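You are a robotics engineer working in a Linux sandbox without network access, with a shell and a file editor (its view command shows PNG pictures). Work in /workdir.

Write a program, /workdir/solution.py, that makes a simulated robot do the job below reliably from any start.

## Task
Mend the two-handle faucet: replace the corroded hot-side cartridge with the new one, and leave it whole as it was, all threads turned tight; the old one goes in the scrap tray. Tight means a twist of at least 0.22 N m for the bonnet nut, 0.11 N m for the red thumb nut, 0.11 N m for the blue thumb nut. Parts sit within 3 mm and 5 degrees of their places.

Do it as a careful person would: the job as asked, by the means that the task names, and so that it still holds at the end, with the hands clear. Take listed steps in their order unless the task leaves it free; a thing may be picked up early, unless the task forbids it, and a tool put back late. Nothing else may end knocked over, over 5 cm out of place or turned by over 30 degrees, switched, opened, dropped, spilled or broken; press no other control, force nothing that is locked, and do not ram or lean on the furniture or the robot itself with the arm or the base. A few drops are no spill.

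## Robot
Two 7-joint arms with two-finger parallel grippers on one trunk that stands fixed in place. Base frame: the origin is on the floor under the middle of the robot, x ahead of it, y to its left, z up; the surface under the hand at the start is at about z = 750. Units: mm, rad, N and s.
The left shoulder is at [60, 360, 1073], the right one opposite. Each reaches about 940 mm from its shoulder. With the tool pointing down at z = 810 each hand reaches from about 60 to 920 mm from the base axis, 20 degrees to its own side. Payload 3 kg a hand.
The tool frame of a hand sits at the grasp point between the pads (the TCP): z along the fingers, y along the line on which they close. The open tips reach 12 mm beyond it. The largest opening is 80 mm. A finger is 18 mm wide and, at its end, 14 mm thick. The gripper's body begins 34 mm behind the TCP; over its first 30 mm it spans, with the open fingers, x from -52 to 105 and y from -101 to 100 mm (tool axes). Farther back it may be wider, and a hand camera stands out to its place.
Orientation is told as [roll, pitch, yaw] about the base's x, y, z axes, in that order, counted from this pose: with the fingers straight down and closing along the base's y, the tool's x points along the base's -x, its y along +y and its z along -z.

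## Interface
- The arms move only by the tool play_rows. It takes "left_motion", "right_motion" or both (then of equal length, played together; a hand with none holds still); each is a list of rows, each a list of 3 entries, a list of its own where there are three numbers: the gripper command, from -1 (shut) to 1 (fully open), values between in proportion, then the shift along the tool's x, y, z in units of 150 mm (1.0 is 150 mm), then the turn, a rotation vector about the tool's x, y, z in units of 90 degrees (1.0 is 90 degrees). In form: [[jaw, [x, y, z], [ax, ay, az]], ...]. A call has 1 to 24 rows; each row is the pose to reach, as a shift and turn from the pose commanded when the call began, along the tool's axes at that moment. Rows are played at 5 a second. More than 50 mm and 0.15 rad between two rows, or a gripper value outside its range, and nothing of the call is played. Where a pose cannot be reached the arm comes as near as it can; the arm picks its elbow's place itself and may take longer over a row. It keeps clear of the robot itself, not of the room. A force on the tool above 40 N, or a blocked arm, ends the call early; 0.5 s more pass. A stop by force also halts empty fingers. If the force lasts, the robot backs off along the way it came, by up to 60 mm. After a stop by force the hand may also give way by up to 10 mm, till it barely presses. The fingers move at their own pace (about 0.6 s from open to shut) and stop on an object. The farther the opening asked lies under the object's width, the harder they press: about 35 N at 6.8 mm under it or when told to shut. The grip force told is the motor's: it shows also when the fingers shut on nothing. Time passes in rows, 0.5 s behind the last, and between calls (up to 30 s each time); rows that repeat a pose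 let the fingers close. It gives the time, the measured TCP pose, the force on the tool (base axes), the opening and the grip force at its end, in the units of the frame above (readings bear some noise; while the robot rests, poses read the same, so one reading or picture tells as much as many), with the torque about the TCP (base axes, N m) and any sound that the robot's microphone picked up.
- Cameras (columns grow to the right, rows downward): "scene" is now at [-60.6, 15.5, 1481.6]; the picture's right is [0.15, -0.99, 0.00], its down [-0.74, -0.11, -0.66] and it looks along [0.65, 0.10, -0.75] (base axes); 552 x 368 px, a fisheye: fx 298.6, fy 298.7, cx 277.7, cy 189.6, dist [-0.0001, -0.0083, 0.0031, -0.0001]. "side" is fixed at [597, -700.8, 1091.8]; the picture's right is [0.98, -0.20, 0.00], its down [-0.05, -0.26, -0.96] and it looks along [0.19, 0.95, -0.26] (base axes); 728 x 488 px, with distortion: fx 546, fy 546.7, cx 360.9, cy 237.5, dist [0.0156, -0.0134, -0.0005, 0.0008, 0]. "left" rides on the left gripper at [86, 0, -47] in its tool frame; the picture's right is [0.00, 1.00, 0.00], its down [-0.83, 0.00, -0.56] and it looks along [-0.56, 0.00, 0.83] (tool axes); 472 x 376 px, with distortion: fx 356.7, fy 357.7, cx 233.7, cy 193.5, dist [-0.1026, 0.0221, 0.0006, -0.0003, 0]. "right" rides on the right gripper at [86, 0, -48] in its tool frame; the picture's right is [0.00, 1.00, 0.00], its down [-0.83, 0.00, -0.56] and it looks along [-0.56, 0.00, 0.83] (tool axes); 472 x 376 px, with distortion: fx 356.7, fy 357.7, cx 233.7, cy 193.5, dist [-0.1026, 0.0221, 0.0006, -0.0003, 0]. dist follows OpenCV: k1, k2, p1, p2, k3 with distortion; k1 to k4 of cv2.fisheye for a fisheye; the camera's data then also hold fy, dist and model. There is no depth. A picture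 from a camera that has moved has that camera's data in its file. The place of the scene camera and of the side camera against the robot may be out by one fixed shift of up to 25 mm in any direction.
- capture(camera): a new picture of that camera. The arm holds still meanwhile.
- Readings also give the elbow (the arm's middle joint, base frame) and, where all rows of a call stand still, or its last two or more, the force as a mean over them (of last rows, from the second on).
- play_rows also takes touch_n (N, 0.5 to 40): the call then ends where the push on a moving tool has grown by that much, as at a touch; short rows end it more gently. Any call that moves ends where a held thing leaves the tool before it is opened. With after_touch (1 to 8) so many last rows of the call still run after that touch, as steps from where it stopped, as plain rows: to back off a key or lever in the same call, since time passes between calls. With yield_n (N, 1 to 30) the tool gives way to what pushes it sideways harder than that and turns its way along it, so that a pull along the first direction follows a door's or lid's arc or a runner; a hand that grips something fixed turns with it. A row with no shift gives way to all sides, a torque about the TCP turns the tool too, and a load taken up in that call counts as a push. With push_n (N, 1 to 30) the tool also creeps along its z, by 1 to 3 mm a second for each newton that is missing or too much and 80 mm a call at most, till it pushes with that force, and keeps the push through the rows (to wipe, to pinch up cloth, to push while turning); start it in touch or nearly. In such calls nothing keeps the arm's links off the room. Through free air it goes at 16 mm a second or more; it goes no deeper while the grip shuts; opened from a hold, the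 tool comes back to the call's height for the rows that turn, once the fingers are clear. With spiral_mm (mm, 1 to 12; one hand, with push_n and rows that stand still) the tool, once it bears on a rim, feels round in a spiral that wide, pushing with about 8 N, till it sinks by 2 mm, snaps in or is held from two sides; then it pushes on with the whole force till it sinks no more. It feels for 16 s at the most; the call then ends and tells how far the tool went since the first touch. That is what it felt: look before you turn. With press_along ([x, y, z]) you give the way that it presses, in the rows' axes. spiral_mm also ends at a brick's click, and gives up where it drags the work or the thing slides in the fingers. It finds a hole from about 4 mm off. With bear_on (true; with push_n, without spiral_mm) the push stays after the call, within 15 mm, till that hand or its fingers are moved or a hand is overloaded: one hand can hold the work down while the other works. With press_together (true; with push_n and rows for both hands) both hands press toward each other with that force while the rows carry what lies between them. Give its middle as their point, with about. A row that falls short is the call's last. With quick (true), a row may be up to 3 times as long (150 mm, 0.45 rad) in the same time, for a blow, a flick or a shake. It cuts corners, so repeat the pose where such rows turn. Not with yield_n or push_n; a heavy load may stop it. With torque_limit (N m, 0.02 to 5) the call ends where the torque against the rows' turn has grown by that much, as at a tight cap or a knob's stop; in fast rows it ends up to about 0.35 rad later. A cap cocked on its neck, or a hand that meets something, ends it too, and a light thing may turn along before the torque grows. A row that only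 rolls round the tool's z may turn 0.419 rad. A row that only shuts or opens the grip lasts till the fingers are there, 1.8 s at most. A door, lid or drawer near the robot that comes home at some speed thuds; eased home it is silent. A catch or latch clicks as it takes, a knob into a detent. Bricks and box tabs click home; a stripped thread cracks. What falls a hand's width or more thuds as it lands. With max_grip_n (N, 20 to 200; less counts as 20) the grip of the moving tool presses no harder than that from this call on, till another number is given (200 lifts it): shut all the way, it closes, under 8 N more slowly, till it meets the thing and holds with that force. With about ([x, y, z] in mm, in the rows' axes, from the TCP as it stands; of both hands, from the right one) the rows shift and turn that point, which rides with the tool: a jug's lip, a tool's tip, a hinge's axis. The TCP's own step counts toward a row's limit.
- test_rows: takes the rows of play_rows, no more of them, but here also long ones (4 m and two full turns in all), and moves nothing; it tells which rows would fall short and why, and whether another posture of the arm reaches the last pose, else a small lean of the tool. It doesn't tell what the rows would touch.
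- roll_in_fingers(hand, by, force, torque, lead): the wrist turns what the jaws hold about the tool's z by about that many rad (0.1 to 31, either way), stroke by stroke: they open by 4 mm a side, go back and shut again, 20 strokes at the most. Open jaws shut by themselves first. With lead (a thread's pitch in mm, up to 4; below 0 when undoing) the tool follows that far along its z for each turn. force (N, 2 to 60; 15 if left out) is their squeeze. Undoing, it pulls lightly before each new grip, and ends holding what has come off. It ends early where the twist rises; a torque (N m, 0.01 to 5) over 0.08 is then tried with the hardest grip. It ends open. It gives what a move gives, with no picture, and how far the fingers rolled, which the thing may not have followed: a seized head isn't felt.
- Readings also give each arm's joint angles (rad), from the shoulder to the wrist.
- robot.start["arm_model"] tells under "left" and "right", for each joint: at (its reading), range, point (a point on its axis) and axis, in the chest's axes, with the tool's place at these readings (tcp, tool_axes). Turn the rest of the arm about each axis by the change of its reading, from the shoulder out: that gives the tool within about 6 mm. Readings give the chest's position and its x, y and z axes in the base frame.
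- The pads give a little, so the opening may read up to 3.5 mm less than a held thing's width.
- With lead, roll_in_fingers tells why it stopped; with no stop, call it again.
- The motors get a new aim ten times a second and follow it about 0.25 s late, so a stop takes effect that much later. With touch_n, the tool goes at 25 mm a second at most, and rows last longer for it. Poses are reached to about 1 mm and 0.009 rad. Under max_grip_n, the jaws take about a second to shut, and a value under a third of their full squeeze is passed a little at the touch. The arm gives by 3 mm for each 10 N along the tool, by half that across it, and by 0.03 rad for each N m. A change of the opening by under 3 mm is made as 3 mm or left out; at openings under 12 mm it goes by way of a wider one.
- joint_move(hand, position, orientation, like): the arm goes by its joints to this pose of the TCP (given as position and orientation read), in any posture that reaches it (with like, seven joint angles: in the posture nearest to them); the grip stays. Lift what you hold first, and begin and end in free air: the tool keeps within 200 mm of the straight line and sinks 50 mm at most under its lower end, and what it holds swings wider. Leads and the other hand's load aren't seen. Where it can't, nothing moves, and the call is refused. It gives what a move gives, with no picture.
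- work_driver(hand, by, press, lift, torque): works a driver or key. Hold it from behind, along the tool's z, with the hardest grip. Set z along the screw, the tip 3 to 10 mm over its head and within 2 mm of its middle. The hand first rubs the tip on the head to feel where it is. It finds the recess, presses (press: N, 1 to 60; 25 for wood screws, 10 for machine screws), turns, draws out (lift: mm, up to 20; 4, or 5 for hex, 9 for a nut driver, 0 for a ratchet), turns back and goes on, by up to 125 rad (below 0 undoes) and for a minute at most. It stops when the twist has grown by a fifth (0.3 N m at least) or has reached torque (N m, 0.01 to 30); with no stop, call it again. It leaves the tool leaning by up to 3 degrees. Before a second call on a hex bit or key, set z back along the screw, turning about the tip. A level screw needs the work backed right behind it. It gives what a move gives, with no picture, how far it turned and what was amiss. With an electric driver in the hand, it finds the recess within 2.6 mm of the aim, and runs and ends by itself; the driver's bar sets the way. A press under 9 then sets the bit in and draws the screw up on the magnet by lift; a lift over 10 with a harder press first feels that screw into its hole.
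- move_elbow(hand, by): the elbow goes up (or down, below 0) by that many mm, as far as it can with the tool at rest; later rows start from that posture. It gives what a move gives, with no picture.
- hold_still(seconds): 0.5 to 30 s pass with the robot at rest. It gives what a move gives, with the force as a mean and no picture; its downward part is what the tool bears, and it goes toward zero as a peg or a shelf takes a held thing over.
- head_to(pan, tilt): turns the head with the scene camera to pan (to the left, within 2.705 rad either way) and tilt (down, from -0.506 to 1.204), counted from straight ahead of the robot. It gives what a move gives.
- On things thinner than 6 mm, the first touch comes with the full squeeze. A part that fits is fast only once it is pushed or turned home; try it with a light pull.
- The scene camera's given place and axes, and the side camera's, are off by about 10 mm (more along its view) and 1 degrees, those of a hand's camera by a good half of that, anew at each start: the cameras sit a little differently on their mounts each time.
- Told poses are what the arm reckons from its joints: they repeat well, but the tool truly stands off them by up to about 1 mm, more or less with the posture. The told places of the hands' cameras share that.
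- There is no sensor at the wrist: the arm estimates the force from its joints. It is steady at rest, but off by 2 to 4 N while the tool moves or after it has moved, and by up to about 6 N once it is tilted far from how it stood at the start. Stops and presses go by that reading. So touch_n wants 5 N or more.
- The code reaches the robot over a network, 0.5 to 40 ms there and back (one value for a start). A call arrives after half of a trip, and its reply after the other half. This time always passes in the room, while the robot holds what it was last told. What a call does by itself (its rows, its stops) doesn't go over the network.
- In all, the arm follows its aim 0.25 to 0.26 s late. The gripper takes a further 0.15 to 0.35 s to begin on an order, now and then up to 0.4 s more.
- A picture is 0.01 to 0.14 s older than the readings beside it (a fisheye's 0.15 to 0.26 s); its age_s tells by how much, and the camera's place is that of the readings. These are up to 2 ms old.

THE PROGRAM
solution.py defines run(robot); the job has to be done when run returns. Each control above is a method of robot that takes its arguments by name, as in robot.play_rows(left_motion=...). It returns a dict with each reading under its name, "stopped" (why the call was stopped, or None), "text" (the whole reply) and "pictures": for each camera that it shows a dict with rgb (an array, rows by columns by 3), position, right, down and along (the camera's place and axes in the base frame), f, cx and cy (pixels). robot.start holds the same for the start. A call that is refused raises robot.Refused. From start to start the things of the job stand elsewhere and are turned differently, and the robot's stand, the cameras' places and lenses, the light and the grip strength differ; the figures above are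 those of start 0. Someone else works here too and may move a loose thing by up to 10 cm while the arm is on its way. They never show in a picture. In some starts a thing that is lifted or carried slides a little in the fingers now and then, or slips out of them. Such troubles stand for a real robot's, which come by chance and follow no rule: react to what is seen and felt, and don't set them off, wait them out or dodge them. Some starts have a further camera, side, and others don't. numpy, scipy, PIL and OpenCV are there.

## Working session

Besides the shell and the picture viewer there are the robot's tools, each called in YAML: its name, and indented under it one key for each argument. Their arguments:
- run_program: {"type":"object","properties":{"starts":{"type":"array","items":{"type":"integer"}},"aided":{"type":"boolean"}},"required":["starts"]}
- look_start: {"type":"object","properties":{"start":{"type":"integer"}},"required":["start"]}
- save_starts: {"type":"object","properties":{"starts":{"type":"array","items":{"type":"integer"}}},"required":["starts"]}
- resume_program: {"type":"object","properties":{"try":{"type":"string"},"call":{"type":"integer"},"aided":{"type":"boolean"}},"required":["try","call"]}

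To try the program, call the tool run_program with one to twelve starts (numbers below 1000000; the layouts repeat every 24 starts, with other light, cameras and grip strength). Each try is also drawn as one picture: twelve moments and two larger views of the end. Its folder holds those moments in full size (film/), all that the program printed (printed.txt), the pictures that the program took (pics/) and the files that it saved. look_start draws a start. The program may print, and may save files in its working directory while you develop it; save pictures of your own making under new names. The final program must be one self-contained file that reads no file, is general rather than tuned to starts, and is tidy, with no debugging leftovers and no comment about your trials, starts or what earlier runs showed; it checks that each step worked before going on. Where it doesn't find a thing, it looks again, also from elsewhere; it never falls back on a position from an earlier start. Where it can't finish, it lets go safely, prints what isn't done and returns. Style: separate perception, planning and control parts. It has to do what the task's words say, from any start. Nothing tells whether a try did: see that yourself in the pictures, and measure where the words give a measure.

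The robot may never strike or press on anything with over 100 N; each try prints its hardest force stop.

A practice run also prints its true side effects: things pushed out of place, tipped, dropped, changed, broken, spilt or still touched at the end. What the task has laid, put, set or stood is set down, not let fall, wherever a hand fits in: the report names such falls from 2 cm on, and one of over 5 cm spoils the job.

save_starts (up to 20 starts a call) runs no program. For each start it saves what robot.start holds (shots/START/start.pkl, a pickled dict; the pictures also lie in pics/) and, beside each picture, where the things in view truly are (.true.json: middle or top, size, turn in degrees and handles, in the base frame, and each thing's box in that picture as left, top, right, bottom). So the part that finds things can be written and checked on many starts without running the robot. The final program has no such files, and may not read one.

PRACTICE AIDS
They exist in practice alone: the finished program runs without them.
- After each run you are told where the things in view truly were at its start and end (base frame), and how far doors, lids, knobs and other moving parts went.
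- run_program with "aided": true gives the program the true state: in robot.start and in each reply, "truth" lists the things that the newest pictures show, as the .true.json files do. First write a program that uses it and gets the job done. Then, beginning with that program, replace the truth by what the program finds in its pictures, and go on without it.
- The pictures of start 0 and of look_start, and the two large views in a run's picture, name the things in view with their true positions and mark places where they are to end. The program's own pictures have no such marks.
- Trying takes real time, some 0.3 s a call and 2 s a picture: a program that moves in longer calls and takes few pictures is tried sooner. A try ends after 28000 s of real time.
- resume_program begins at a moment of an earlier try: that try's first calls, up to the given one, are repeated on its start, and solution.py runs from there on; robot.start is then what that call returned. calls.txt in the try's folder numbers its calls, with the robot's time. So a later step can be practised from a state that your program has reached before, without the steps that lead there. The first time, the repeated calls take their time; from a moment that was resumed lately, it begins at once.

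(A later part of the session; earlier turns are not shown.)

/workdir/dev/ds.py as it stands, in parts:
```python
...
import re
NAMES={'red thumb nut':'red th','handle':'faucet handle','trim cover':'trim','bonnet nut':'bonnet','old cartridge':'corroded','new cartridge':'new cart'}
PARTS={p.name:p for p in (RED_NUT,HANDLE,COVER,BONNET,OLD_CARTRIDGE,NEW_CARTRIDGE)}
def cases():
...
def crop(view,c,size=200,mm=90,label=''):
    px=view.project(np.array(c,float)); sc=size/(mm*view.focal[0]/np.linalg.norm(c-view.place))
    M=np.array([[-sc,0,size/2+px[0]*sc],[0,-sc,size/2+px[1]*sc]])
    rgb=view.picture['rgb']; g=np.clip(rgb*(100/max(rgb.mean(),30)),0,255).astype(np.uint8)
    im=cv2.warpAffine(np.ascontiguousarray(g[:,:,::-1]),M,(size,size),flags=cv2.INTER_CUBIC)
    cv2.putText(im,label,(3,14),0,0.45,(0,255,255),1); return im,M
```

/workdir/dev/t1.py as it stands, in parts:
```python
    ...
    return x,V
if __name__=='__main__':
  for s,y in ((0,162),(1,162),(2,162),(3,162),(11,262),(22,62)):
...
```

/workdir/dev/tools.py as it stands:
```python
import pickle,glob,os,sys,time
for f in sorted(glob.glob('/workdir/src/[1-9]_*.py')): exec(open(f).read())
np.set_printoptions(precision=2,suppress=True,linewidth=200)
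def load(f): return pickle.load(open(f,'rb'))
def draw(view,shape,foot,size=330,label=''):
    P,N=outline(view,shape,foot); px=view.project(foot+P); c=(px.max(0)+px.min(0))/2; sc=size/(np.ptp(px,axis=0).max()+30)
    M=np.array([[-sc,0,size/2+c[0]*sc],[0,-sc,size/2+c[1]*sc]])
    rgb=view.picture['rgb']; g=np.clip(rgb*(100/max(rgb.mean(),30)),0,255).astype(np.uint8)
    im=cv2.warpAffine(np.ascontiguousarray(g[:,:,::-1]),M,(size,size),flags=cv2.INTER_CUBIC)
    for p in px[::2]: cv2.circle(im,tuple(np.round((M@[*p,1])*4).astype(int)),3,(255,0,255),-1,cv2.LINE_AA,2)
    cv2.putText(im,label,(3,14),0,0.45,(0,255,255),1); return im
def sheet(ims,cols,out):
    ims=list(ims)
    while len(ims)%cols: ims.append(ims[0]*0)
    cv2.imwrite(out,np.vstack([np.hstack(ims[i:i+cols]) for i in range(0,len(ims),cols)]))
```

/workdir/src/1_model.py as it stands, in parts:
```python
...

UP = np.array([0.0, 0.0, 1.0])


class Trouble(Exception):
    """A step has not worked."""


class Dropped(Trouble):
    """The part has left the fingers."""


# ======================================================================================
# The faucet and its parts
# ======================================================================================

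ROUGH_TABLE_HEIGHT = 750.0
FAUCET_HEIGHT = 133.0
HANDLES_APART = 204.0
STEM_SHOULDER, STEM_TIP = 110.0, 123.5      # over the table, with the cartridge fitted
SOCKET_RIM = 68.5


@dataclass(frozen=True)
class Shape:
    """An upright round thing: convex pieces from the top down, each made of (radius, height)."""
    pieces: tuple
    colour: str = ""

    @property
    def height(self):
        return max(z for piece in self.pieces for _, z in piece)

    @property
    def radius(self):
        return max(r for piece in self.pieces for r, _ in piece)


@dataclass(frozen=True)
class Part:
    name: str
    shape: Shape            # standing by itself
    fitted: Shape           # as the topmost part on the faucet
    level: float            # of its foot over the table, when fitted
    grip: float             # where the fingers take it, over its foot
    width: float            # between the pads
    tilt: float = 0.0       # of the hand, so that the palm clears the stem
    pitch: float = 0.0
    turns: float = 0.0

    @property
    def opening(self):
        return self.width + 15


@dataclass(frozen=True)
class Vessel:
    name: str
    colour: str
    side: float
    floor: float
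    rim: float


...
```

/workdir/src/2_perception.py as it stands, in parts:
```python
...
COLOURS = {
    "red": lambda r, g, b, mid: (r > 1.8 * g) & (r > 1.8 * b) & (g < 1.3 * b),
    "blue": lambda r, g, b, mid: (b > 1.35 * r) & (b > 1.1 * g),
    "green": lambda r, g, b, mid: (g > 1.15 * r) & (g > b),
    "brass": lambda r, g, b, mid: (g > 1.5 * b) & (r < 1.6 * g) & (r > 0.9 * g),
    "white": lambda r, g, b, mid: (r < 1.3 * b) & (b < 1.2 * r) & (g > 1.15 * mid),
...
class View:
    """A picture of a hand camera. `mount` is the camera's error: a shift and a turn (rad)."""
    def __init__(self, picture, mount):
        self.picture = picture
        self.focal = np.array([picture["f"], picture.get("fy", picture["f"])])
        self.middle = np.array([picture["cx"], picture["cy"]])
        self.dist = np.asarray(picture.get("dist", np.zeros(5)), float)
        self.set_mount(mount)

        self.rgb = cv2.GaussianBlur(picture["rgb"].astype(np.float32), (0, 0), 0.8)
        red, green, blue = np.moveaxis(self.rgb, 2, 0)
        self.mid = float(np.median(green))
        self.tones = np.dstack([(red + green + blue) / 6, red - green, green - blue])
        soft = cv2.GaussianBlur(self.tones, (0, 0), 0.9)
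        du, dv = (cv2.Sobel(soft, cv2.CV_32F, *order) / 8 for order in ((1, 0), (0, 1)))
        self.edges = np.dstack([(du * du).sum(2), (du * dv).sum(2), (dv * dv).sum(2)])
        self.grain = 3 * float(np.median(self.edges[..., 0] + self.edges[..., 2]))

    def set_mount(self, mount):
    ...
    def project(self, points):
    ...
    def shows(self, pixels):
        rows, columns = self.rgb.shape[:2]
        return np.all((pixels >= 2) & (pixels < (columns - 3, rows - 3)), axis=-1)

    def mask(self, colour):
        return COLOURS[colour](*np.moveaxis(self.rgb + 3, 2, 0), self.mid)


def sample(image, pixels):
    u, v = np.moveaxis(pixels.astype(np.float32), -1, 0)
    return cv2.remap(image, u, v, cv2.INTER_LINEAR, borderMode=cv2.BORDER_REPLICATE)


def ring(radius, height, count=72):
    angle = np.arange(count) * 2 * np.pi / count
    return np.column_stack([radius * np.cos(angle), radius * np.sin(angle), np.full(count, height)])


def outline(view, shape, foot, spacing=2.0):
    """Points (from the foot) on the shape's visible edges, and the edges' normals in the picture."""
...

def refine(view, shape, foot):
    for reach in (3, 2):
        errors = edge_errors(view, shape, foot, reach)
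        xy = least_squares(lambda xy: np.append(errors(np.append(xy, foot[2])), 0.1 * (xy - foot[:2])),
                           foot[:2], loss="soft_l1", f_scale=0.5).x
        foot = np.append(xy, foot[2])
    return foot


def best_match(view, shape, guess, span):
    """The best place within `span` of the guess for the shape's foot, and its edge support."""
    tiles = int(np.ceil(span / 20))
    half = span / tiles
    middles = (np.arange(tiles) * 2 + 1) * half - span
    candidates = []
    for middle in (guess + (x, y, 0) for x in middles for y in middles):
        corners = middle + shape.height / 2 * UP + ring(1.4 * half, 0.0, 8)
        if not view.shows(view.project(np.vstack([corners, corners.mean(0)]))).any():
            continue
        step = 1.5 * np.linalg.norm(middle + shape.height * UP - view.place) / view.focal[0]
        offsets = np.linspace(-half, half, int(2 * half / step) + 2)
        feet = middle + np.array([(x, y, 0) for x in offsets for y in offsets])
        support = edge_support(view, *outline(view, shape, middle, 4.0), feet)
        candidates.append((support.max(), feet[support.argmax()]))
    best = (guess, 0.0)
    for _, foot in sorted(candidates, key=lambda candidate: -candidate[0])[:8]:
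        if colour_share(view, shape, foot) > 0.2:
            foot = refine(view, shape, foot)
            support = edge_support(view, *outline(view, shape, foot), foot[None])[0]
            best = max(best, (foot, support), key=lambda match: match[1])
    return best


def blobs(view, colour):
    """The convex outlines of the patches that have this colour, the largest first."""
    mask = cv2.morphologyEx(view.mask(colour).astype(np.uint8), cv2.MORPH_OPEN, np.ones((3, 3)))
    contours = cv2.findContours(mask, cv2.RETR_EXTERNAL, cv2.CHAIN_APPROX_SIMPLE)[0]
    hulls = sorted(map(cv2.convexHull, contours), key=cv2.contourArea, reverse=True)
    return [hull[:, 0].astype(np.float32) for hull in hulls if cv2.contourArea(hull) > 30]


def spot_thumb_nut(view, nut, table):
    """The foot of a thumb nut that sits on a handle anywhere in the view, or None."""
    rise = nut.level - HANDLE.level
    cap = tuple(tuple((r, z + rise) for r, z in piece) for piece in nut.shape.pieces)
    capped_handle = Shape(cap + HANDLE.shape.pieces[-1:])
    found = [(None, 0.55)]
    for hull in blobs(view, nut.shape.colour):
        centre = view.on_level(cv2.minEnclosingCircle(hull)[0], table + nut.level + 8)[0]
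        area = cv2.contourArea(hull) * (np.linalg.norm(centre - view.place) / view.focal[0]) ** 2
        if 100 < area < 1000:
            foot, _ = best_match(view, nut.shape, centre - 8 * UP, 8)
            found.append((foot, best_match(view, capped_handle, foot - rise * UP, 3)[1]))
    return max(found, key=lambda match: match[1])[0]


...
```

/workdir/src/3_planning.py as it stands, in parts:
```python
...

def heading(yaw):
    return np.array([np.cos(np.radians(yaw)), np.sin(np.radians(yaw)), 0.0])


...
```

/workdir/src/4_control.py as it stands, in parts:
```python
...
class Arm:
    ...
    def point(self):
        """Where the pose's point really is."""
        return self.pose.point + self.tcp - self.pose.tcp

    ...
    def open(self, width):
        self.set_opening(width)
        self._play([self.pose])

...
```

```bash
cd /workdir && cut -c1-260 runs/016_start3/printed.txt | head -70
```

```text
(600, 0) -225 left hand would fall short: row 4, 5, 6, 7 (row 4: joint 7 at its end (1 is at the shoulder); short by 9.0 mm and 0.89 rad; another posture of the arm reaches the last pose)
(600, 0) -200 left hand would fall short: row 5, 6, 7, 8, 9, 10, 11, 12 (row 5: joint 7 at its end (1 is at the shoulder); short by 6.0 mm and 0.611 rad; another posture of the arm reaches the last pose)
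(600, 0) -180 left hand would fall short: row 5, 6, 7, 8, 9, 10, 11, 12 (row 5: joint 7 at its end (1 is at the shoulder); short by 10.0 mm and 0.96 rad; another posture of the arm reaches the last pose)
(600, 0) -150 every row is in reach
(600, 0) -120 every row is in reach
(600, 0) -90 left hand would fall short: row 8, 9, 10, 11, 12 (row 8: the arm would meet the other arm; short by 1.0 mm and 0.122 rad; no clear posture reaches the last pose from here; it does with the tool turned by [0.0, -0.052, -0.524] rad about the base ax
(600, 0) 60 every row is in reach
(600, 0) 90 every row is in reach
(600, 0) 120 left hand would fall short: row 6 (row 6: joint 2, 7 at its end (1 is at the shoulder); short by 1.0 mm and 0.07 rad; another posture of the arm reaches the last pose)
(600, 150) -225 left hand would fall short: row 4, 5 (row 4: joint 2, 7 at its end (1 is at the shoulder); short by 6.0 mm and 0.646 rad; another posture of the arm reaches the last pose)
(600, 150) -200 left hand would fall short: row 5, 6, 7, 8, 10, 11, 12 (row 5: joint 7 at its end (1 is at the shoulder); short by 3.0 mm and 0.314 rad; another posture of the arm reaches the last pose)
(600, 150) -180 left hand would fall short: row 5, 6, 7, 8, 9, 10, 11, 12 (row 5: joint 7 at its end (1 is at the shoulder); short by 6.0 mm and 0.663 rad; another posture of the arm reaches the last pose)
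(600, 150) -150 every row is in reach
(600, 150) -120 every row is in reach
(600, 150) -90 every row is in reach
(600, 150) 60 every row is in reach
(600, 150) 90 every row is in reach
(600, 150) 120 every row is in reach
(600, 280) -225 left hand would fall short: row 4, 5 (row 4: joint 7 at its end (1 is at the shoulder); short by 4.0 mm and 0.436 rad; another posture of the arm reaches the last pose)
(600, 280) -200 left hand would fall short: row 5, 6, 7 (row 5: joint 7 at its end (1 is at the shoulder); short by 2.0 mm and 0.07 rad; another posture of the arm reaches the last pose)
(600, 280) -180 left hand would fall short: row 5, 6, 7, 8, 9, 10, 11, 12 (row 5: joint 7 at its end (1 is at the shoulder); short by 4.0 mm and 0.419 rad; another posture of the arm reaches the last pose)
(600, 280) -150 every row is in reach
(600, 280) -120 every row is in reach
(600, 280) -90 every row is in reach
(600, 280) 60 every row is in reach
(600, 280) 90 every row is in reach
(600, 280) 120 every row is in reach
(670, 280) -225 left hand would fall short: row 4, 5 (row 4: joint 7 at its end (1 is at the shoulder); short by 5.0 mm and 0.471 rad; another posture of the arm reaches the last pose)
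(670, 280) -200 left hand would fall short: row 5, 6, 7 (row 5: joint 7 at its end (1 is at the shoulder); short by 1.0 mm and 0.122 rad; another posture of the arm reaches the last pose)
(670, 280) -180 left hand would fall short: row 5, 6, 7, 8, 9, 10, 11, 12 (row 5: joint 7 at its end (1 is at the shoulder); short by 5.0 mm and 0.471 rad; another posture of the arm reaches the last pose)
(670, 280) -150 every row is in reach
(670, 280) -120 every row is in reach
(670, 280) -90 every row is in reach
(670, 280) 60 every row is in reach
(670, 280) 90 every row is in reach
(670, 280) 120 every row is in reach
(600, 400) -225 left hand would fall short: row 4, 5 (row 4: joint 2, 7 at its end (1 is at the shoulder); short by 2.0 mm and 0.262 rad; another posture of the arm reaches the last pose)
(600, 400) -200 every row is in reach
(600, 400) -180 left hand would fall short: row 5, 6, 7, 10, 11, 12 (row 5: joint 7 at its end (1 is at the shoulder); short by 2.0 mm and 0.175 rad; another posture of the arm reaches the last pose)
(600, 400) -150 every row is in reach
(600, 400) -120 every row is in reach
(600, 400) -90 every row is in reach
(600, 400) 60 every row is in reach
(600, 400) 90 every row is in reach
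(600, 400) 120 every row is in reach
(670, 400) -225 left hand would fall short: row 4, 5 (row 4: joint 2, 7 at its end (1 is at the shoulder); short by 4.0 mm and 0.314 rad; another posture of the arm reaches the last pose)
(670, 400) -200 every row is in reach
(670, 400) -180 left hand would fall short: row 5, 6, 7, 8, 10, 11, 12 (row 5: joint 7 at its end (1 is at the shoulder); short by 3.0 mm and 0.279 rad; another posture of the arm reaches the last pose)
(670, 400) -150 every row is in reach
(670, 400) -120 every row is in reach
(670, 400) -90 every row is in reach
(670, 400) 60 left hand would fall short: row 12 (row 12: the arm is stretched; short by 15.0 mm and 0.122 rad; no clear posture reaches the last pose from here; it does with the tool turned by [-0.017, -0.035, 0.524] rad about the base axes)
(670, 400) 90 every row is in reach
(670, 400) 120 every row is in reach
(600, 500) -225 left hand would fall short: row 4 (row 4: joint 7 at its end (1 is at the shoulder); short by 2.0 mm and 0.105 rad; another posture of the arm reaches the last pose)
(600, 500) -200 every row is in reach
(600, 500) -180 left hand would fall short: row 6, 7 (row 6: joint 7 at its end (1 is at the shoulder); short by 2.0 mm and 0.349 rad; another posture of the arm reaches the last pose)
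(600, 500) -150 every row is in reach
(600, 500) -120 every row is in reach
(600, 500) -90 every row is in reach
(600, 500) 60 every row is in reach
(600, 500) 90 every row is in reach
(600, 500) 120 every row is in reach
                                                                                                                                                                                                                                                                    
```

```bash
cd /workdir && cat > dev/v2.py <<'EOF'
exec(open('/workdir/dev/ds.py').read())
ims=[]
for s,ns in ((17,(15,17,18,19,27)),(20,(16,18,19,20,28))):
    for n in ns:
        d=load(f'/workdir/runs/013_start{s}/p{n:03d}.pkl'); t=[t for t in d['truth'] if t['name'].startswith('corr')][0]
        ims.append(crop(View(d['pic'],d['mount']),np.array(t['centre']),300,80,f"{s} {n}")[0])
sheet(ims,5,'/workdir/pics/old.png')
EOF
python3 dev/v2.py
# support statistics of true matches
cat runs/013_*/printed.txt runs/015_*/printed.txt | grep best_match | grep -E '\] (8|6) ->' | sed -E 's/.*best_match +([A-Za-z0-9]+) \[ *[-0-9.]+ +[-0-9.]+ +([0-9]+)\.[0-9 ]*\] [0-9]+ -> .*,([0-9.]+)\).*/\1 \2 \3/' | python3 -c "
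import sys,collections,numpy as np
D=collections.defaultdict(list)
for l in sys.stdin:
    a=l.split()
    if len(a)==3: D[(a[0],round(int(a[1])/6)*6)].append(float(a[2]))
for k in sorted(D): print(k,len(D[k]),sorted(D[k])[:7],np.median(D[k]))"
```

```text
('S1blue', 864) 50 [0.0, 0.0, 0.0, 0.14, 0.14, 0.19, 0.19] 0.85
('S1red', 750) 68 [0.74, 0.76, 0.77, 0.78, 0.8, 0.83, 0.84] 0.88
('S1red', 864) 58 [0.21, 0.22, 0.29, 0.3, 0.53, 0.56, 0.66] 0.88
('S2brass', 750) 78 [0.62, 0.64, 0.69, 0.72, 0.72, 0.77, 0.8] 0.87
('S2white', 750) 66 [0.0, 0.12, 0.19, 0.7, 0.71, 0.73, 0.73] 0.79
('S2white', 840) 31 [0.77, 0.78, 0.78, 0.79, 0.79, 0.79, 0.79] 0.8
('S3', 750) 62 [0.22, 0.42, 0.42, 0.42, 0.52, 0.57, 0.58] 0.685
('S3brass', 756) 50 [0.0, 0.38, 0.74, 0.75, 0.76, 0.77, 0.78] 0.815
('S3brass', 804) 36 [0.44, 0.49, 0.49, 0.5, 0.51, 0.51, 0.52] 0.66
('S3brass', 810) 15 [0.54, 0.57, 0.6, 0.61, 0.65, 0.78, 0.79] 0.81
('S3green', 750) 22 [0.71, 0.73, 0.73, 0.73, 0.74, 0.74, 0.75] 0.75
('S3green', 756) 10 [0.74, 0.74, 0.75, 0.75, 0.76, 0.76, 0.76] 0.76
('S3green', 804) 11 [0.72, 0.73, 0.74, 0.74, 0.75, 0.75, 0.75] 0.75
('S4', 804) 31 [0.57, 0.61, 0.63, 0.63, 0.63, 0.63, 0.64] 0.67
```

View /workdir/pics/old.png

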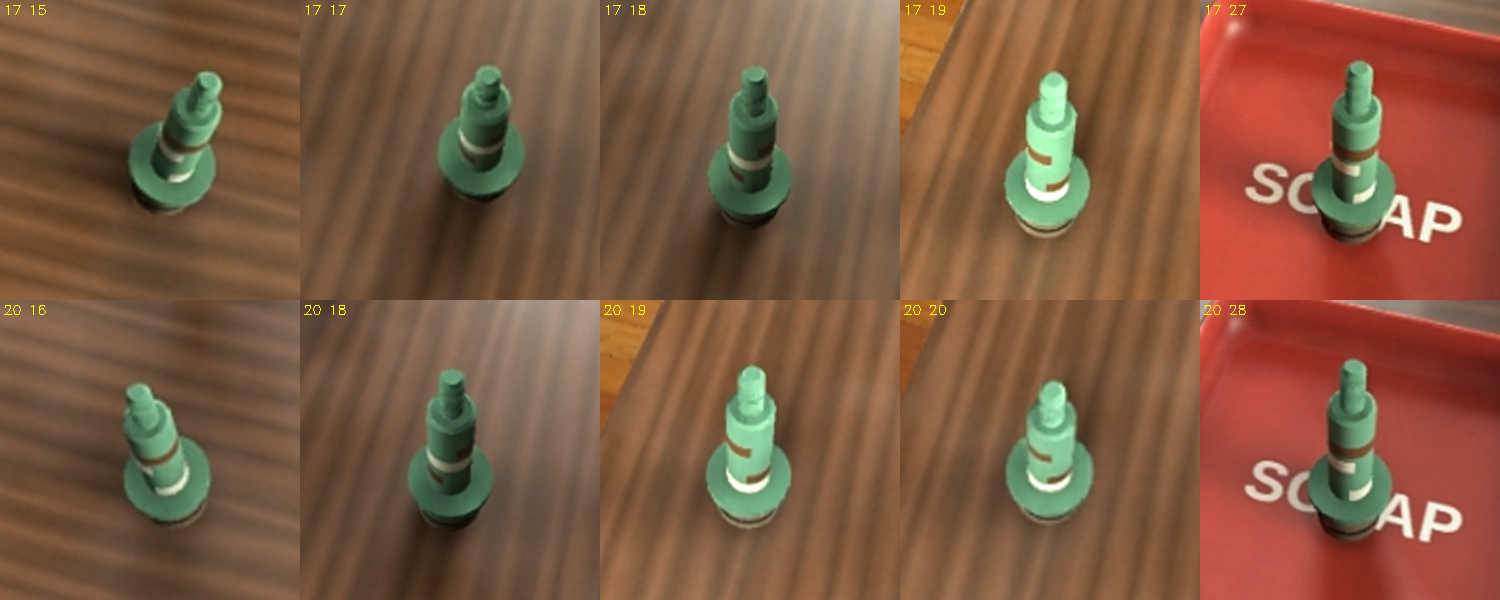

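```bash
cd /workdir && cp -r src src_013 && python3 - <<'EOF'
p='src/1_model.py'; s=open(p).read()
a=s.index('@dataclass(frozen=True)\nclass Shape'); 
s=s[:a]+'''@dataclass(frozen=True)
class Shape:
    """A round thing: convex pieces from the top down, each made of rings (radius, height)."""
    pieces: tuple
    colour: str = ""
    underside: tuple = ()   # the pieces from the foot up, for a view from below

    @property
    def rings(self):
        return np.array([ring for piece in self.pieces for ring in piece])

    @property
    def radius(self):
        return self.rings[:, 0].max()

    @property
    def height(self):
        return self.rings[:, 1].max()

    def depth(self, axis):
        """How far the thing reaches down from its middle when its axis points this way."""
        radii, heights = self.rings.T
        return np.max(radii * np.hypot(*axis[:2]) - (heights - self.height / 2) * axis[2])


@dataclass(frozen=True)
class Part:
    name: str
    shape: Shape
    standing: Shape         # the edges that show best when it stands by itself
    fitted: Shape           # and when it is the topmost part on the faucet
    level: float            # of its foot over the table, when fitted
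    grip: float             # where the fingers take it, over its foot
    width: float            # between the pads
    tilt: float = 0.0       # of the hand, so that the palm clears the stem
    pitch: float = 0.0
    turns: float = 0.0

    @property
    def opening(self):
        return self.width + 15

    @property
    def slender(self):
        return self.shape.height > 4 * self.shape.radius

    @property
    def thread(self):
        """How much higher it sits when it is screwed off."""
        return self.pitch * self.turns


@dataclass(frozen=True)
class Vessel:
    name: str
    colour: str
    side: float
    floor: float
    rim: float


def circle(radius, height):
    return ((radius, height),)


def cylinder(radius, low, high):
    return ((radius, low), (radius, high))


def stem(level, hidden):
    """The stem's pieces for a part whose foot is at `level` and which hides `hidden` mm of it."""
    shoulder, tip = STEM_SHOULDER - level, STEM_TIP - level
    thread = cylinder(2.9, max(hidden, shoulder), tip)
    shank = cylinder(5.9, hidden, shoulder - 1.4) + circle(4.5, shoulder)
    return (thread, shank) if hidden < shoulder else (thread,)


def thumb_nut(colour):
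    body = cylinder(10.7, 0.0, 14.3) + circle(8.05, 17.0)
    shape = Shape((circle(8.05, 17.0), body), colour, (circle(3.3, 0.0), body))
    plain = Shape((body,), colour)
    return Part(f"{colour} thumb nut", shape, plain, plain, 116.0, 16.0, 21.1, pitch=1.0, turns=3.0)


def cartridge(name, colour):
    pieces = stem(52.0, 19.4) + (cylinder(12.0, 17.0, 19.4), cylinder(10.3, 0.0, 17.0))
    upper = Shape(stem(52.0, 19.4) + (cylinder(12.0, 18.5, 19.4),), colour)
    return Part(name, Shape(pieces, colour, pieces[::-1]), upper, upper, 52.0, 48.0, 11.3)


def handle():
    body = cylinder(21.6, 0.0, 26.5)
    shape = Shape((circle(3.7, 26.5), body), "white", (circle(6.2, 0.0), body))
    return Part("handle", shape, shape, Shape(stem(89.0, 26.5) + (body,), "white"), 89.0, 21.0, 42.8)


def trim_cover():
    hole, top, edge = circle(6.7, 33.3), circle(18.9, 33.3), circle(24.4, 27.5)
    body = circle(24.4, 0.0) + edge + top
    shape = Shape((hole, top, top + edge, body), "", (circle(20.3, 0.0), circle(24.4, 0.0), body))
    return Part("trim cover", shape, Shape((hole, top, edge)), Shape(stem(52.0, 33.3) + (top, edge)),
                52.0, 22.0, 48.5, tilt=40.0)


def bonnet_nut():
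    body = cylinder(17.5, 0.0, 18.0)
    shape = Shape((circle(6.2, 18.0), body), "brass", (circle(14.2, 0.0), body))
    return Part("bonnet nut", shape, shape, Shape(stem(58.0, 18.0) + (body,), "brass"),
                58.0, 13.5, 35.0, tilt=40.0, pitch=1.5, turns=3.0)


def socket():
    shape = Shape((circle(11.1, 16.5), circle(13.7, 16.5), cylinder(13.7, 0.0, 16.5)), "brass")
    return Part("socket", shape, shape, shape, 52.0, 0.0, 0.0)


RED_NUT, BLUE_NUT = thumb_nut("red"), thumb_nut("blue")
OLD_CARTRIDGE, NEW_CARTRIDGE = cartridge("old cartridge", "green"), cartridge("new cartridge", "brass")
HANDLE, COVER, BONNET, SOCKET = handle(), trim_cover(), bonnet_nut(), socket()
DISH = Vessel("spares dish", "blue", 100.0, 4.0, 14.0)
TRAY = Vessel("scrap tray", "red", 130.0, 4.0, 22.0)
'''
s=s.replace('''UP = np.array([0.0, 0.0, 1.0])

''','''UP = np.array([0.0, 0.0, 1.0])


def heading(yaw):
    return np.array([np.cos(np.radians(yaw)), np.sin(np.radians(yaw)), 0.0])


def bearing(vector):
    return float(np.degrees(np.arctan2(vector[1], vector[0])))


def at_height(point, z):
    return np.array([point[0], point[1], z])


def ring(radius, height, count=72):
    angle = np.arange(count) * 2 * np.pi / count
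    return np.column_stack([radius * np.cos(angle), radius * np.sin(angle), np.full(count, height)])


def leaning(lean, yaw):
    """The rotation that turns by yaw and leans the upright by that much toward it."""
    return Rotation.from_euler("yz", [lean, yaw], degrees=True).as_matrix()

''')
open(p,'w').write(s)

p='src/2_perception.py'; s=open(p).read()
s=s.replace('''        self.grain = 3 * float(np.median(self.edges[..., 0] + self.edges[..., 2]))
''','''        self.broad_edges = cv2.GaussianBlur(self.edges, (0, 0), 1.6)
        self.grain = 3 * float(np.median(self.edges[..., 0] + self.edges[..., 2]))
        self.masks = {colour: test(red + 3, green + 3, blue + 3, mid) for colour, test in COLOURS.items()}
''').replace('self.mid = float','mid = float').replace('''
    def mask(self, colour):
        return COLOURS[colour](*np.moveaxis(self.rgb + 3, 2, 0), self.mid)
''','').replace('view.mask(colour)','view.masks[colour]')
a=s.index('def ring('); b=s.index('def refine(')
s=s[:a]+'''def outline(view, shape, foot, turn=np.eye(3), spacing=2.0):
    """Points (from the foot) on the shape's visible edges, and the edges' normals in the picture."""
    from_below = (view.place - foot) @ turn[:, 2] < shape.height / 2
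    points, normals, nearer = [], [], []
    for piece in shape.underside if from_below else shape.pieces:
        corners = np.vstack([ring(*level) for level in piece]) @ turn.T
        pixels = view.project(foot + corners)
        hull = cv2.convexHull(pixels.astype(np.float32), returnPoints=False)[:, 0]
        hull = np.append(hull, hull[0])
        run = np.append(0, np.cumsum(np.linalg.norm(np.diff(pixels[hull], axis=0), axis=1)))
        marks = np.linspace(0, run[-1], int(np.clip(run[-1] / spacing, 12, 400)), endpoint=False)
        own = np.column_stack([np.interp(marks, run, corners[hull, k]) for k in range(3)])
        line = view.project(foot + own)
        along = np.roll(line, -1, 0) - np.roll(line, 1, 0)
        outward = along[:, ::-1] * (1, -1) / (np.hypot(*along.T)[:, None] + 1e-6)
        free = np.ones(len(line), bool)
        for other, out in nearer:
            free &= (line @ out.T - np.sum(other * out, axis=1)).max(1) > 1
        points.append(own[free])
        normals.append(outward[free])
        nearer.append((line, outward))
    return np.vstack(points), np.vstack(normals)


def edge_support(view, points, normals, feet, broad=False):
    """For each foot, the share of the outline that lies along edges of the picture."""
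    pixels = view.project(feet[:, None] + points)
    uu, uv, vv = np.moveaxis(sample(view.broad_edges if broad else view.edges, pixels), -1, 0)
    nu, nv = normals.T
    across = uu * nu * nu + 2 * uv * nu * nv + vv * nv * nv
    along = uu + vv - across
    return np.mean(view.shows(pixels) * across / (across + 4 * along + view.grain), axis=1)


def colour_share(view, shape, foot, turn=np.eye(3)):
    """The share of the shape's image that has the shape's colour."""
    if not shape.colour:
        return 1.0
    inside = np.zeros(view.rgb.shape[:2], np.uint8)
    for piece in shape.pieces:
        pixels = view.project(foot + np.vstack([ring(*level, 24) for level in piece]) @ turn.T)
        cv2.fillConvexPoly(inside, cv2.convexHull(np.round(pixels).astype(np.int32)), 1)
    return float(view.masks[shape.colour][inside > 0].mean()) if inside.any() else 0.0


def edge_errors(view, shape, foot, reach, turn=np.eye(3)):
    """Pairs the outline with the edges within `reach` pixels; gives their distances for any pose."""
    points, normals = outline(view, shape, foot, turn)
    pixels = view.project(foot + points)
    steps = np.arange(-reach - 0.5, reach + 0.75, 0.25)
    tones = sample(view.tones, pixels[:, None] + steps[:, None] * normals[:, None])
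    slope = np.linalg.norm(tones[:, 4:] - tones[:, :-4], axis=2)
    peak = slope.max(1)
    crest = np.maximum(slope - 0.7 * peak[:, None], 0) + 1e-9
    edges = pixels + (crest @ steps[2:-2] / crest.sum(1))[:, None] * normals
    weight = view.shows(pixels) * peak ** 2 / (peak ** 2 + 4 * view.grain)
    return lambda foot, new_turn=turn: weight * np.sum(
        (view.project(foot + points @ turn @ new_turn.T) - edges) * normals, axis=1)


'''+s[b:]
s=s.replace('outline(view, shape, middle, 4.0)','outline(view, shape, middle, spacing=4.0)')
s=s.replace('best_match(view, nut.shape,','best_match(view, nut.fitted,').replace('for piece in nut.shape.pieces)','for piece in nut.fitted.pieces)')
a=s.index('def blobs(')
s=s[:a]+'''@dataclass(frozen=True)
class Lie:
    """How a shape lies: where its middle is and how it is turned from the upright."""
    shape: Shape
    middle: np.ndarray
    turn: np.ndarray

    @property
    def axis(self):
        return self.turn[:, 2]

    @property
    def foot(self):
        return self.middle - self.shape.height / 2 * self.axis

    @property
    def lean(self):
        return float(np.degrees(np.arccos(np.clip(self.axis[2], -1, 1))))

    def supports(self, view, shifts, broad=False):
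        edges = outline(view, self.shape, self.foot, self.turn, 4.0 if broad else 2.0)
        return edge_support(view, *edges, self.foot + shifts, broad)

    def support(self, views):
        colour = np.mean([colour_share(view, self.shape, self.foot, self.turn) for view in views])
        return min(colour / 0.3, 1) * np.mean([self.supports(view, np.zeros((1, 3))) for view in views])

    def changed(self, change):
        """Shifted by the first three numbers, tipped by the last two (rad)."""
        tip = Rotation.from_rotvec(np.append(change[3:], 0)).as_matrix()
        return Lie(self.shape, self.middle + change[:3], self.turn @ tip)

    def fitted_to(self, views):
        lie = self
        for reach in (5, 3, 2):
            errors = [edge_errors(view, lie.shape, lie.foot, reach, lie.turn) for view in views]

            def residuals(change):
                new = lie.changed(change)
                return np.concatenate([change * (0.1, 0.1, 0.1, 2, 2), *(error(new.foot, new.turn) for error in errors)])

            lie = lie.changed(least_squares(residuals, np.zeros(5), loss="soft_l1", f_scale=0.5,
                                            x_scale=(1, 1, 1, 0.05, 0.05), max_nfev=8).x)
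        return lie


def rough_lies(view, part, floors, half):
    """Likely lies of the part on square patches of floor (middles, half a side), the best first."""
    leans = (0, 25, 50, 75, 99) if part.slender else (0, 30, 90, 148, 180)
    turns = [leaning(lean, yaw) for lean in leans
             for yaw in np.linspace(0, 360, 1 + int(24 * np.sin(np.radians(lean))), endpoint=False)]
    offsets = np.linspace(-half, half, int(half / 1.1))
    shifts = np.array([(x, y, 0) for x in offsets for y in offsets])
    rated = []
    for floor in floors:
        near = view.project(floor + shifts + part.shape.radius * UP)
        wanted = view.shows(near)
        if part.shape.colour:
            wanted &= sample(cv2.blur(np.float32(view.masks[part.shape.colour]), (15, 15)), near[None])[0] > 0.15
        for turn in turns if wanted.any() else ():
            lie = Lie(part.shape, floor + part.shape.depth(turn[:, 2]) * UP, turn)
            support = lie.supports(view, shifts[wanted], broad=True)
            rated.append((support.max(), replace(lie, middle=lie.middle + shifts[wanted][support.argmax()])))
    lies = []
    for _, lie in sorted(rated, key=lambda pair: -pair[0]):
        if sum(np.linalg.norm(lie.middle - other.middle) < 15 for other in lies) < 8:
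            lies.append(lie)
    return lies


def best_lie(views, part, guess):
    """The lie near the guessed middle that fits best in all the views, and its support."""
    best = (None, 0.0)
    for view in views:
        for lie in rough_lies(view, part, [guess - part.shape.radius * UP], 25)[:6]:
            ray = (lie.middle - view.place) / np.linalg.norm(lie.middle - view.place)
            shifts = np.arange(-45, 45, 1.5)[:, None] * ray
            support = sum(lie.supports(other, shifts, broad=True) for other in views)
            lie = replace(lie, middle=lie.middle + shifts[support.argmax()]).fitted_to(views)
            for lie in (lie, lie.changed(np.array([0, 0, 0, np.pi, 0])).fitted_to(views)):
                best = max(best, (lie, lie.support(views)), key=lambda pair: pair[1])
    return best


'''+s[a:]
open(p,'w').write(s)
p='src/3_planning.py'; s=open(p).read()
a=s.index('def heading'); b=s.index('@dataclass(frozen=True)\nclass Pose')
open(p,'w').write(s[:a]+s[b:])
EOF
cat > dev/t8.py <<'EOF'
exec(open('/workdir/dev/ds.py').read())
cv2.setNumThreads(1)
from multiprocessing import Pool
C=cases()
def job(i):
    c=C[i]; part=PARTS[c['part']]; V=[View(d['pic'],d['mount']) for d in c['d']]; tc=np.array(c['truth']['centre'],float)
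    rng=np.random.default_rng(i); t0=time.process_time()
    views=V[-3:]
    lie,sup=best_lie(views,part,tc+rng.uniform(-10,10,3)); t1=time.process_time()
    if lie is None: return f"{c['start']} {c['part']:14s} none",[]
    fl=lie.changed(np.array([0,0,0,np.pi,0])).fitted_to(views).support(views)
    ims=[]
    for v in views:
        im,M=crop(v,tc,150,{'red thumb nut':50,'new cartridge':110}.get(c['part'],85),f"{i} {sup:.2f}")
        for p in v.project(lie.foot+outline(v,lie.shape,lie.foot,lie.turn)[0])[::2]: cv2.circle(im,tuple(np.round((M@[*p,1])*4).astype(int)),2,(255,0,255),-1,cv2.LINE_AA,2)
        ims.append(im)
    while len(ims)<3: ims.append(ims[0]*0)
    return f"{i:2d} {c['start']} {c['part']:14s} z{tc[2]:.0f} tilt {c['truth']['tilt']:4d} est {lie.lean:4.0f} err {lie.middle-tc} sup {sup:.2f} flipped {fl:.2f} n={len(views)} {t1-t0:.1f}s",ims
if __name__=='__main__':
    with Pool(8) as P: R=P.map(job,range(len(C)))
    for r in R: print(r[0])
    sheet([im for r in R for im in r[1]],12,'/workdir/pics/lie.png')
EOF
nproc; OMP_NUM_THREADS=1 python3 dev/t8.py
```

```text
2
 0 24 bonnet nut     z795 tilt    0 est    0 err [-0.18  0.82 -0.14] sup 0.85 flipped 0.61 n=3 4.5s
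 1 24 trim cover     z766 tilt  180 est  180 err [-0.81  0.94  0.43] sup 0.71 flipped 0.42 n=3 6.5s
 2 25 bonnet nut     z770 tilt   24 est   24 err [1.13 0.42 0.  ] sup 0.87 flipped 0.65 n=3 4.5s
 3 25 trim cover     z773 tilt  154 est  154 err [1.37 0.26 0.12] sup 0.62 flipped 0.38 n=3 6.8s
 4 25 handle         z785 tilt   90 est   89 err [1.5  0.47 0.39] sup 0.75 flipped 0.73 n=3 4.4s
 5 25 red thumb nut  z794 tilt    0 est    1 err [ 1.19 -0.21  1.01] sup 0.83 flipped 0.73 n=3 3.6s
 6 25 new cartridge  z771 tilt   93 est   93 err [ 0.7  -0.48  0.32] sup 0.72 flipped 0.32 n=3 5.6s
 7 26 bonnet nut     z768 tilt   90 est   92 err [-0.05 -0.64  0.  ] sup 0.58 flipped 0.53 n=3 3.6s
 8 26 trim cover     z766 tilt  180 est  180 err [ 0.5  -0.28  0.1 ] sup 0.69 flipped 0.40 n=3 7.4s
 9 26 handle         z773 tilt  146 est  147 err [ 0.27 -0.26  0.12] sup 0.87 flipped 0.83 n=3 3.7s
10 26 red thumb nut  z761 tilt   86 est   87 err [ 0.75 -0.36 -0.28] sup 0.80 flipped 0.74 n=3 3.2s
11 26 new cartridge  z763 tilt   99 est   99 err [-0.05 -0.86 -0.05] sup 0.70 flipped 0.42 n=3 4.6s
12 27 bonnet nut     z759 tilt  180 est  178 err [ 0.93  0.08 -0.45] sup 0.73 flipped 0.48 n=3 4.4s
13 27 trim cover     z818 tilt    0 est    0 err [0.72 0.36 0.4 ] sup 0.55 flipped 0.32 n=3 8.1s
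14 27 handle         z763 tilt    0 est    0 err [1.19 0.19 0.65] sup 0.85 flipped 0.72 n=3 4.1s
15 27 new cartridge  z785 tilt   46 est   46 err [ 1.52  0.05 -0.03] sup 0.73 flipped 0.23 n=3 5.6s
16 28 bonnet nut     z768 tilt  142 est  144 err [ 0.7  -1.5   2.62] sup 0.73 flipped 0.65 n=3 4.0s
17 28 trim cover     z775 tilt   90 est   89 err [ 1.25 -1.99  0.64] sup 0.56 flipped 0.33 n=3 7.1s
18 28 handle         z763 tilt    0 est    2 err [ 0.67 -1.83  4.51] sup 0.75 flipped 0.64 n=3 4.3s
19 28 red thumb nut  z794 tilt    0 est    1 err [-0.12 -1.75  2.67] sup 0.81 flipped 0.74 n=3 4.0s
20 28 new cartridge  z759 tilt   99 est   97 err [ 0.58 -2.18  3.42] sup 0.66 flipped 0.37 n=3 5.9s
21 29 trim cover     z766 tilt  180 est  180 err [ 0.79 -0.3   0.27] sup 0.72 flipped 0.43 n=3 6.5s
22 29 handle         z852 tilt    2 est    2 err [ 0.59 -0.82  0.96] sup 0.77 flipped 0.67 n=3 5.1s
23 29 red thumb nut  z794 tilt    0 est    0 err [ 1.23 -0.98  0.2 ] sup 0.84 flipped 0.76 n=3 3.7s
24 30 bonnet nut     z767 tilt   33 est   33 err [-0.32 -0.    0.49] sup 0.87 flipped 0.52 n=3 4.3s
25 30 trim cover     z774 tilt  147 est  147 err [-0.72  0.76  0.56] sup 0.74 flipped 0.51 n=3 7.2s
26 30 handle         z763 tilt    0 est    1 err [-0.25  0.36  1.02] sup 0.83 flipped 0.71 n=3 4.5s
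27 30 red thumb nut  z758 tilt    0 est    3 err [ 1.35 -0.13 -0.72] sup 0.74 flipped 0.63 n=2 1.9s
28 30 new cartridge  z791 tilt   17 est   22 err [ 0.92 -1.54 -5.11] sup 0.45 flipped 0.24 n=3 5.9s
29 31 handle         z763 tilt  180 est  180 err [-0.16 -0.39 -0.56] sup 0.83 flipped 0.75 n=3 3.3s
30 31 red thumb nut  z759 tilt  180 est  178 err [-0.21 -0.65 -1.35] sup 0.86 flipped 0.74 n=3 3.8s
31 31 new cartridge  z759 tilt   99 est  102 err [ 35.27   0.85 -44.08] sup 0.61 flipped 0.43 n=1 1.1s
32 33 bonnet nut     z759 tilt  180 est  178 err [-1.83 -1.4  -0.76] sup 0.75 flipped 0.52 n=3 3.5s
33 34 bonnet nut     z768 tilt   90 est   93 err [0.92 0.22 1.21] sup 0.63 flipped 0.57 n=3 3.9s
34 34 new cartridge  z767 tilt   76 est   75 err [0.53 0.48 1.48] sup 0.64 flipped 0.31 n=3 4.9s
35 35 bonnet nut     z767 tilt   90 est   91 err [-0.22  1.07 -0.6 ] sup 0.71 flipped 0.64 n=3 2.9s
36 35 trim cover     z774 tilt  147 est  146 err [-0.6   1.08 -0.97] sup 0.67 flipped 0.46 n=3 5.6s
37 35 handle         z763 tilt    0 est    0 err [ 0.23  0.84 -1.23] sup 0.80 flipped 0.69 n=3 3.0s
38 35 red thumb nut  z761 tilt   90 est   90 err [-0.3   1.48 -1.68] sup 0.85 flipped 0.76 n=3 3.1s
39 35 new cartridge  z759 tilt   99 est   82 err [ 30.72  -2.09 -39.95] sup 0.58 flipped 0.44 n=2 2.9s
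```

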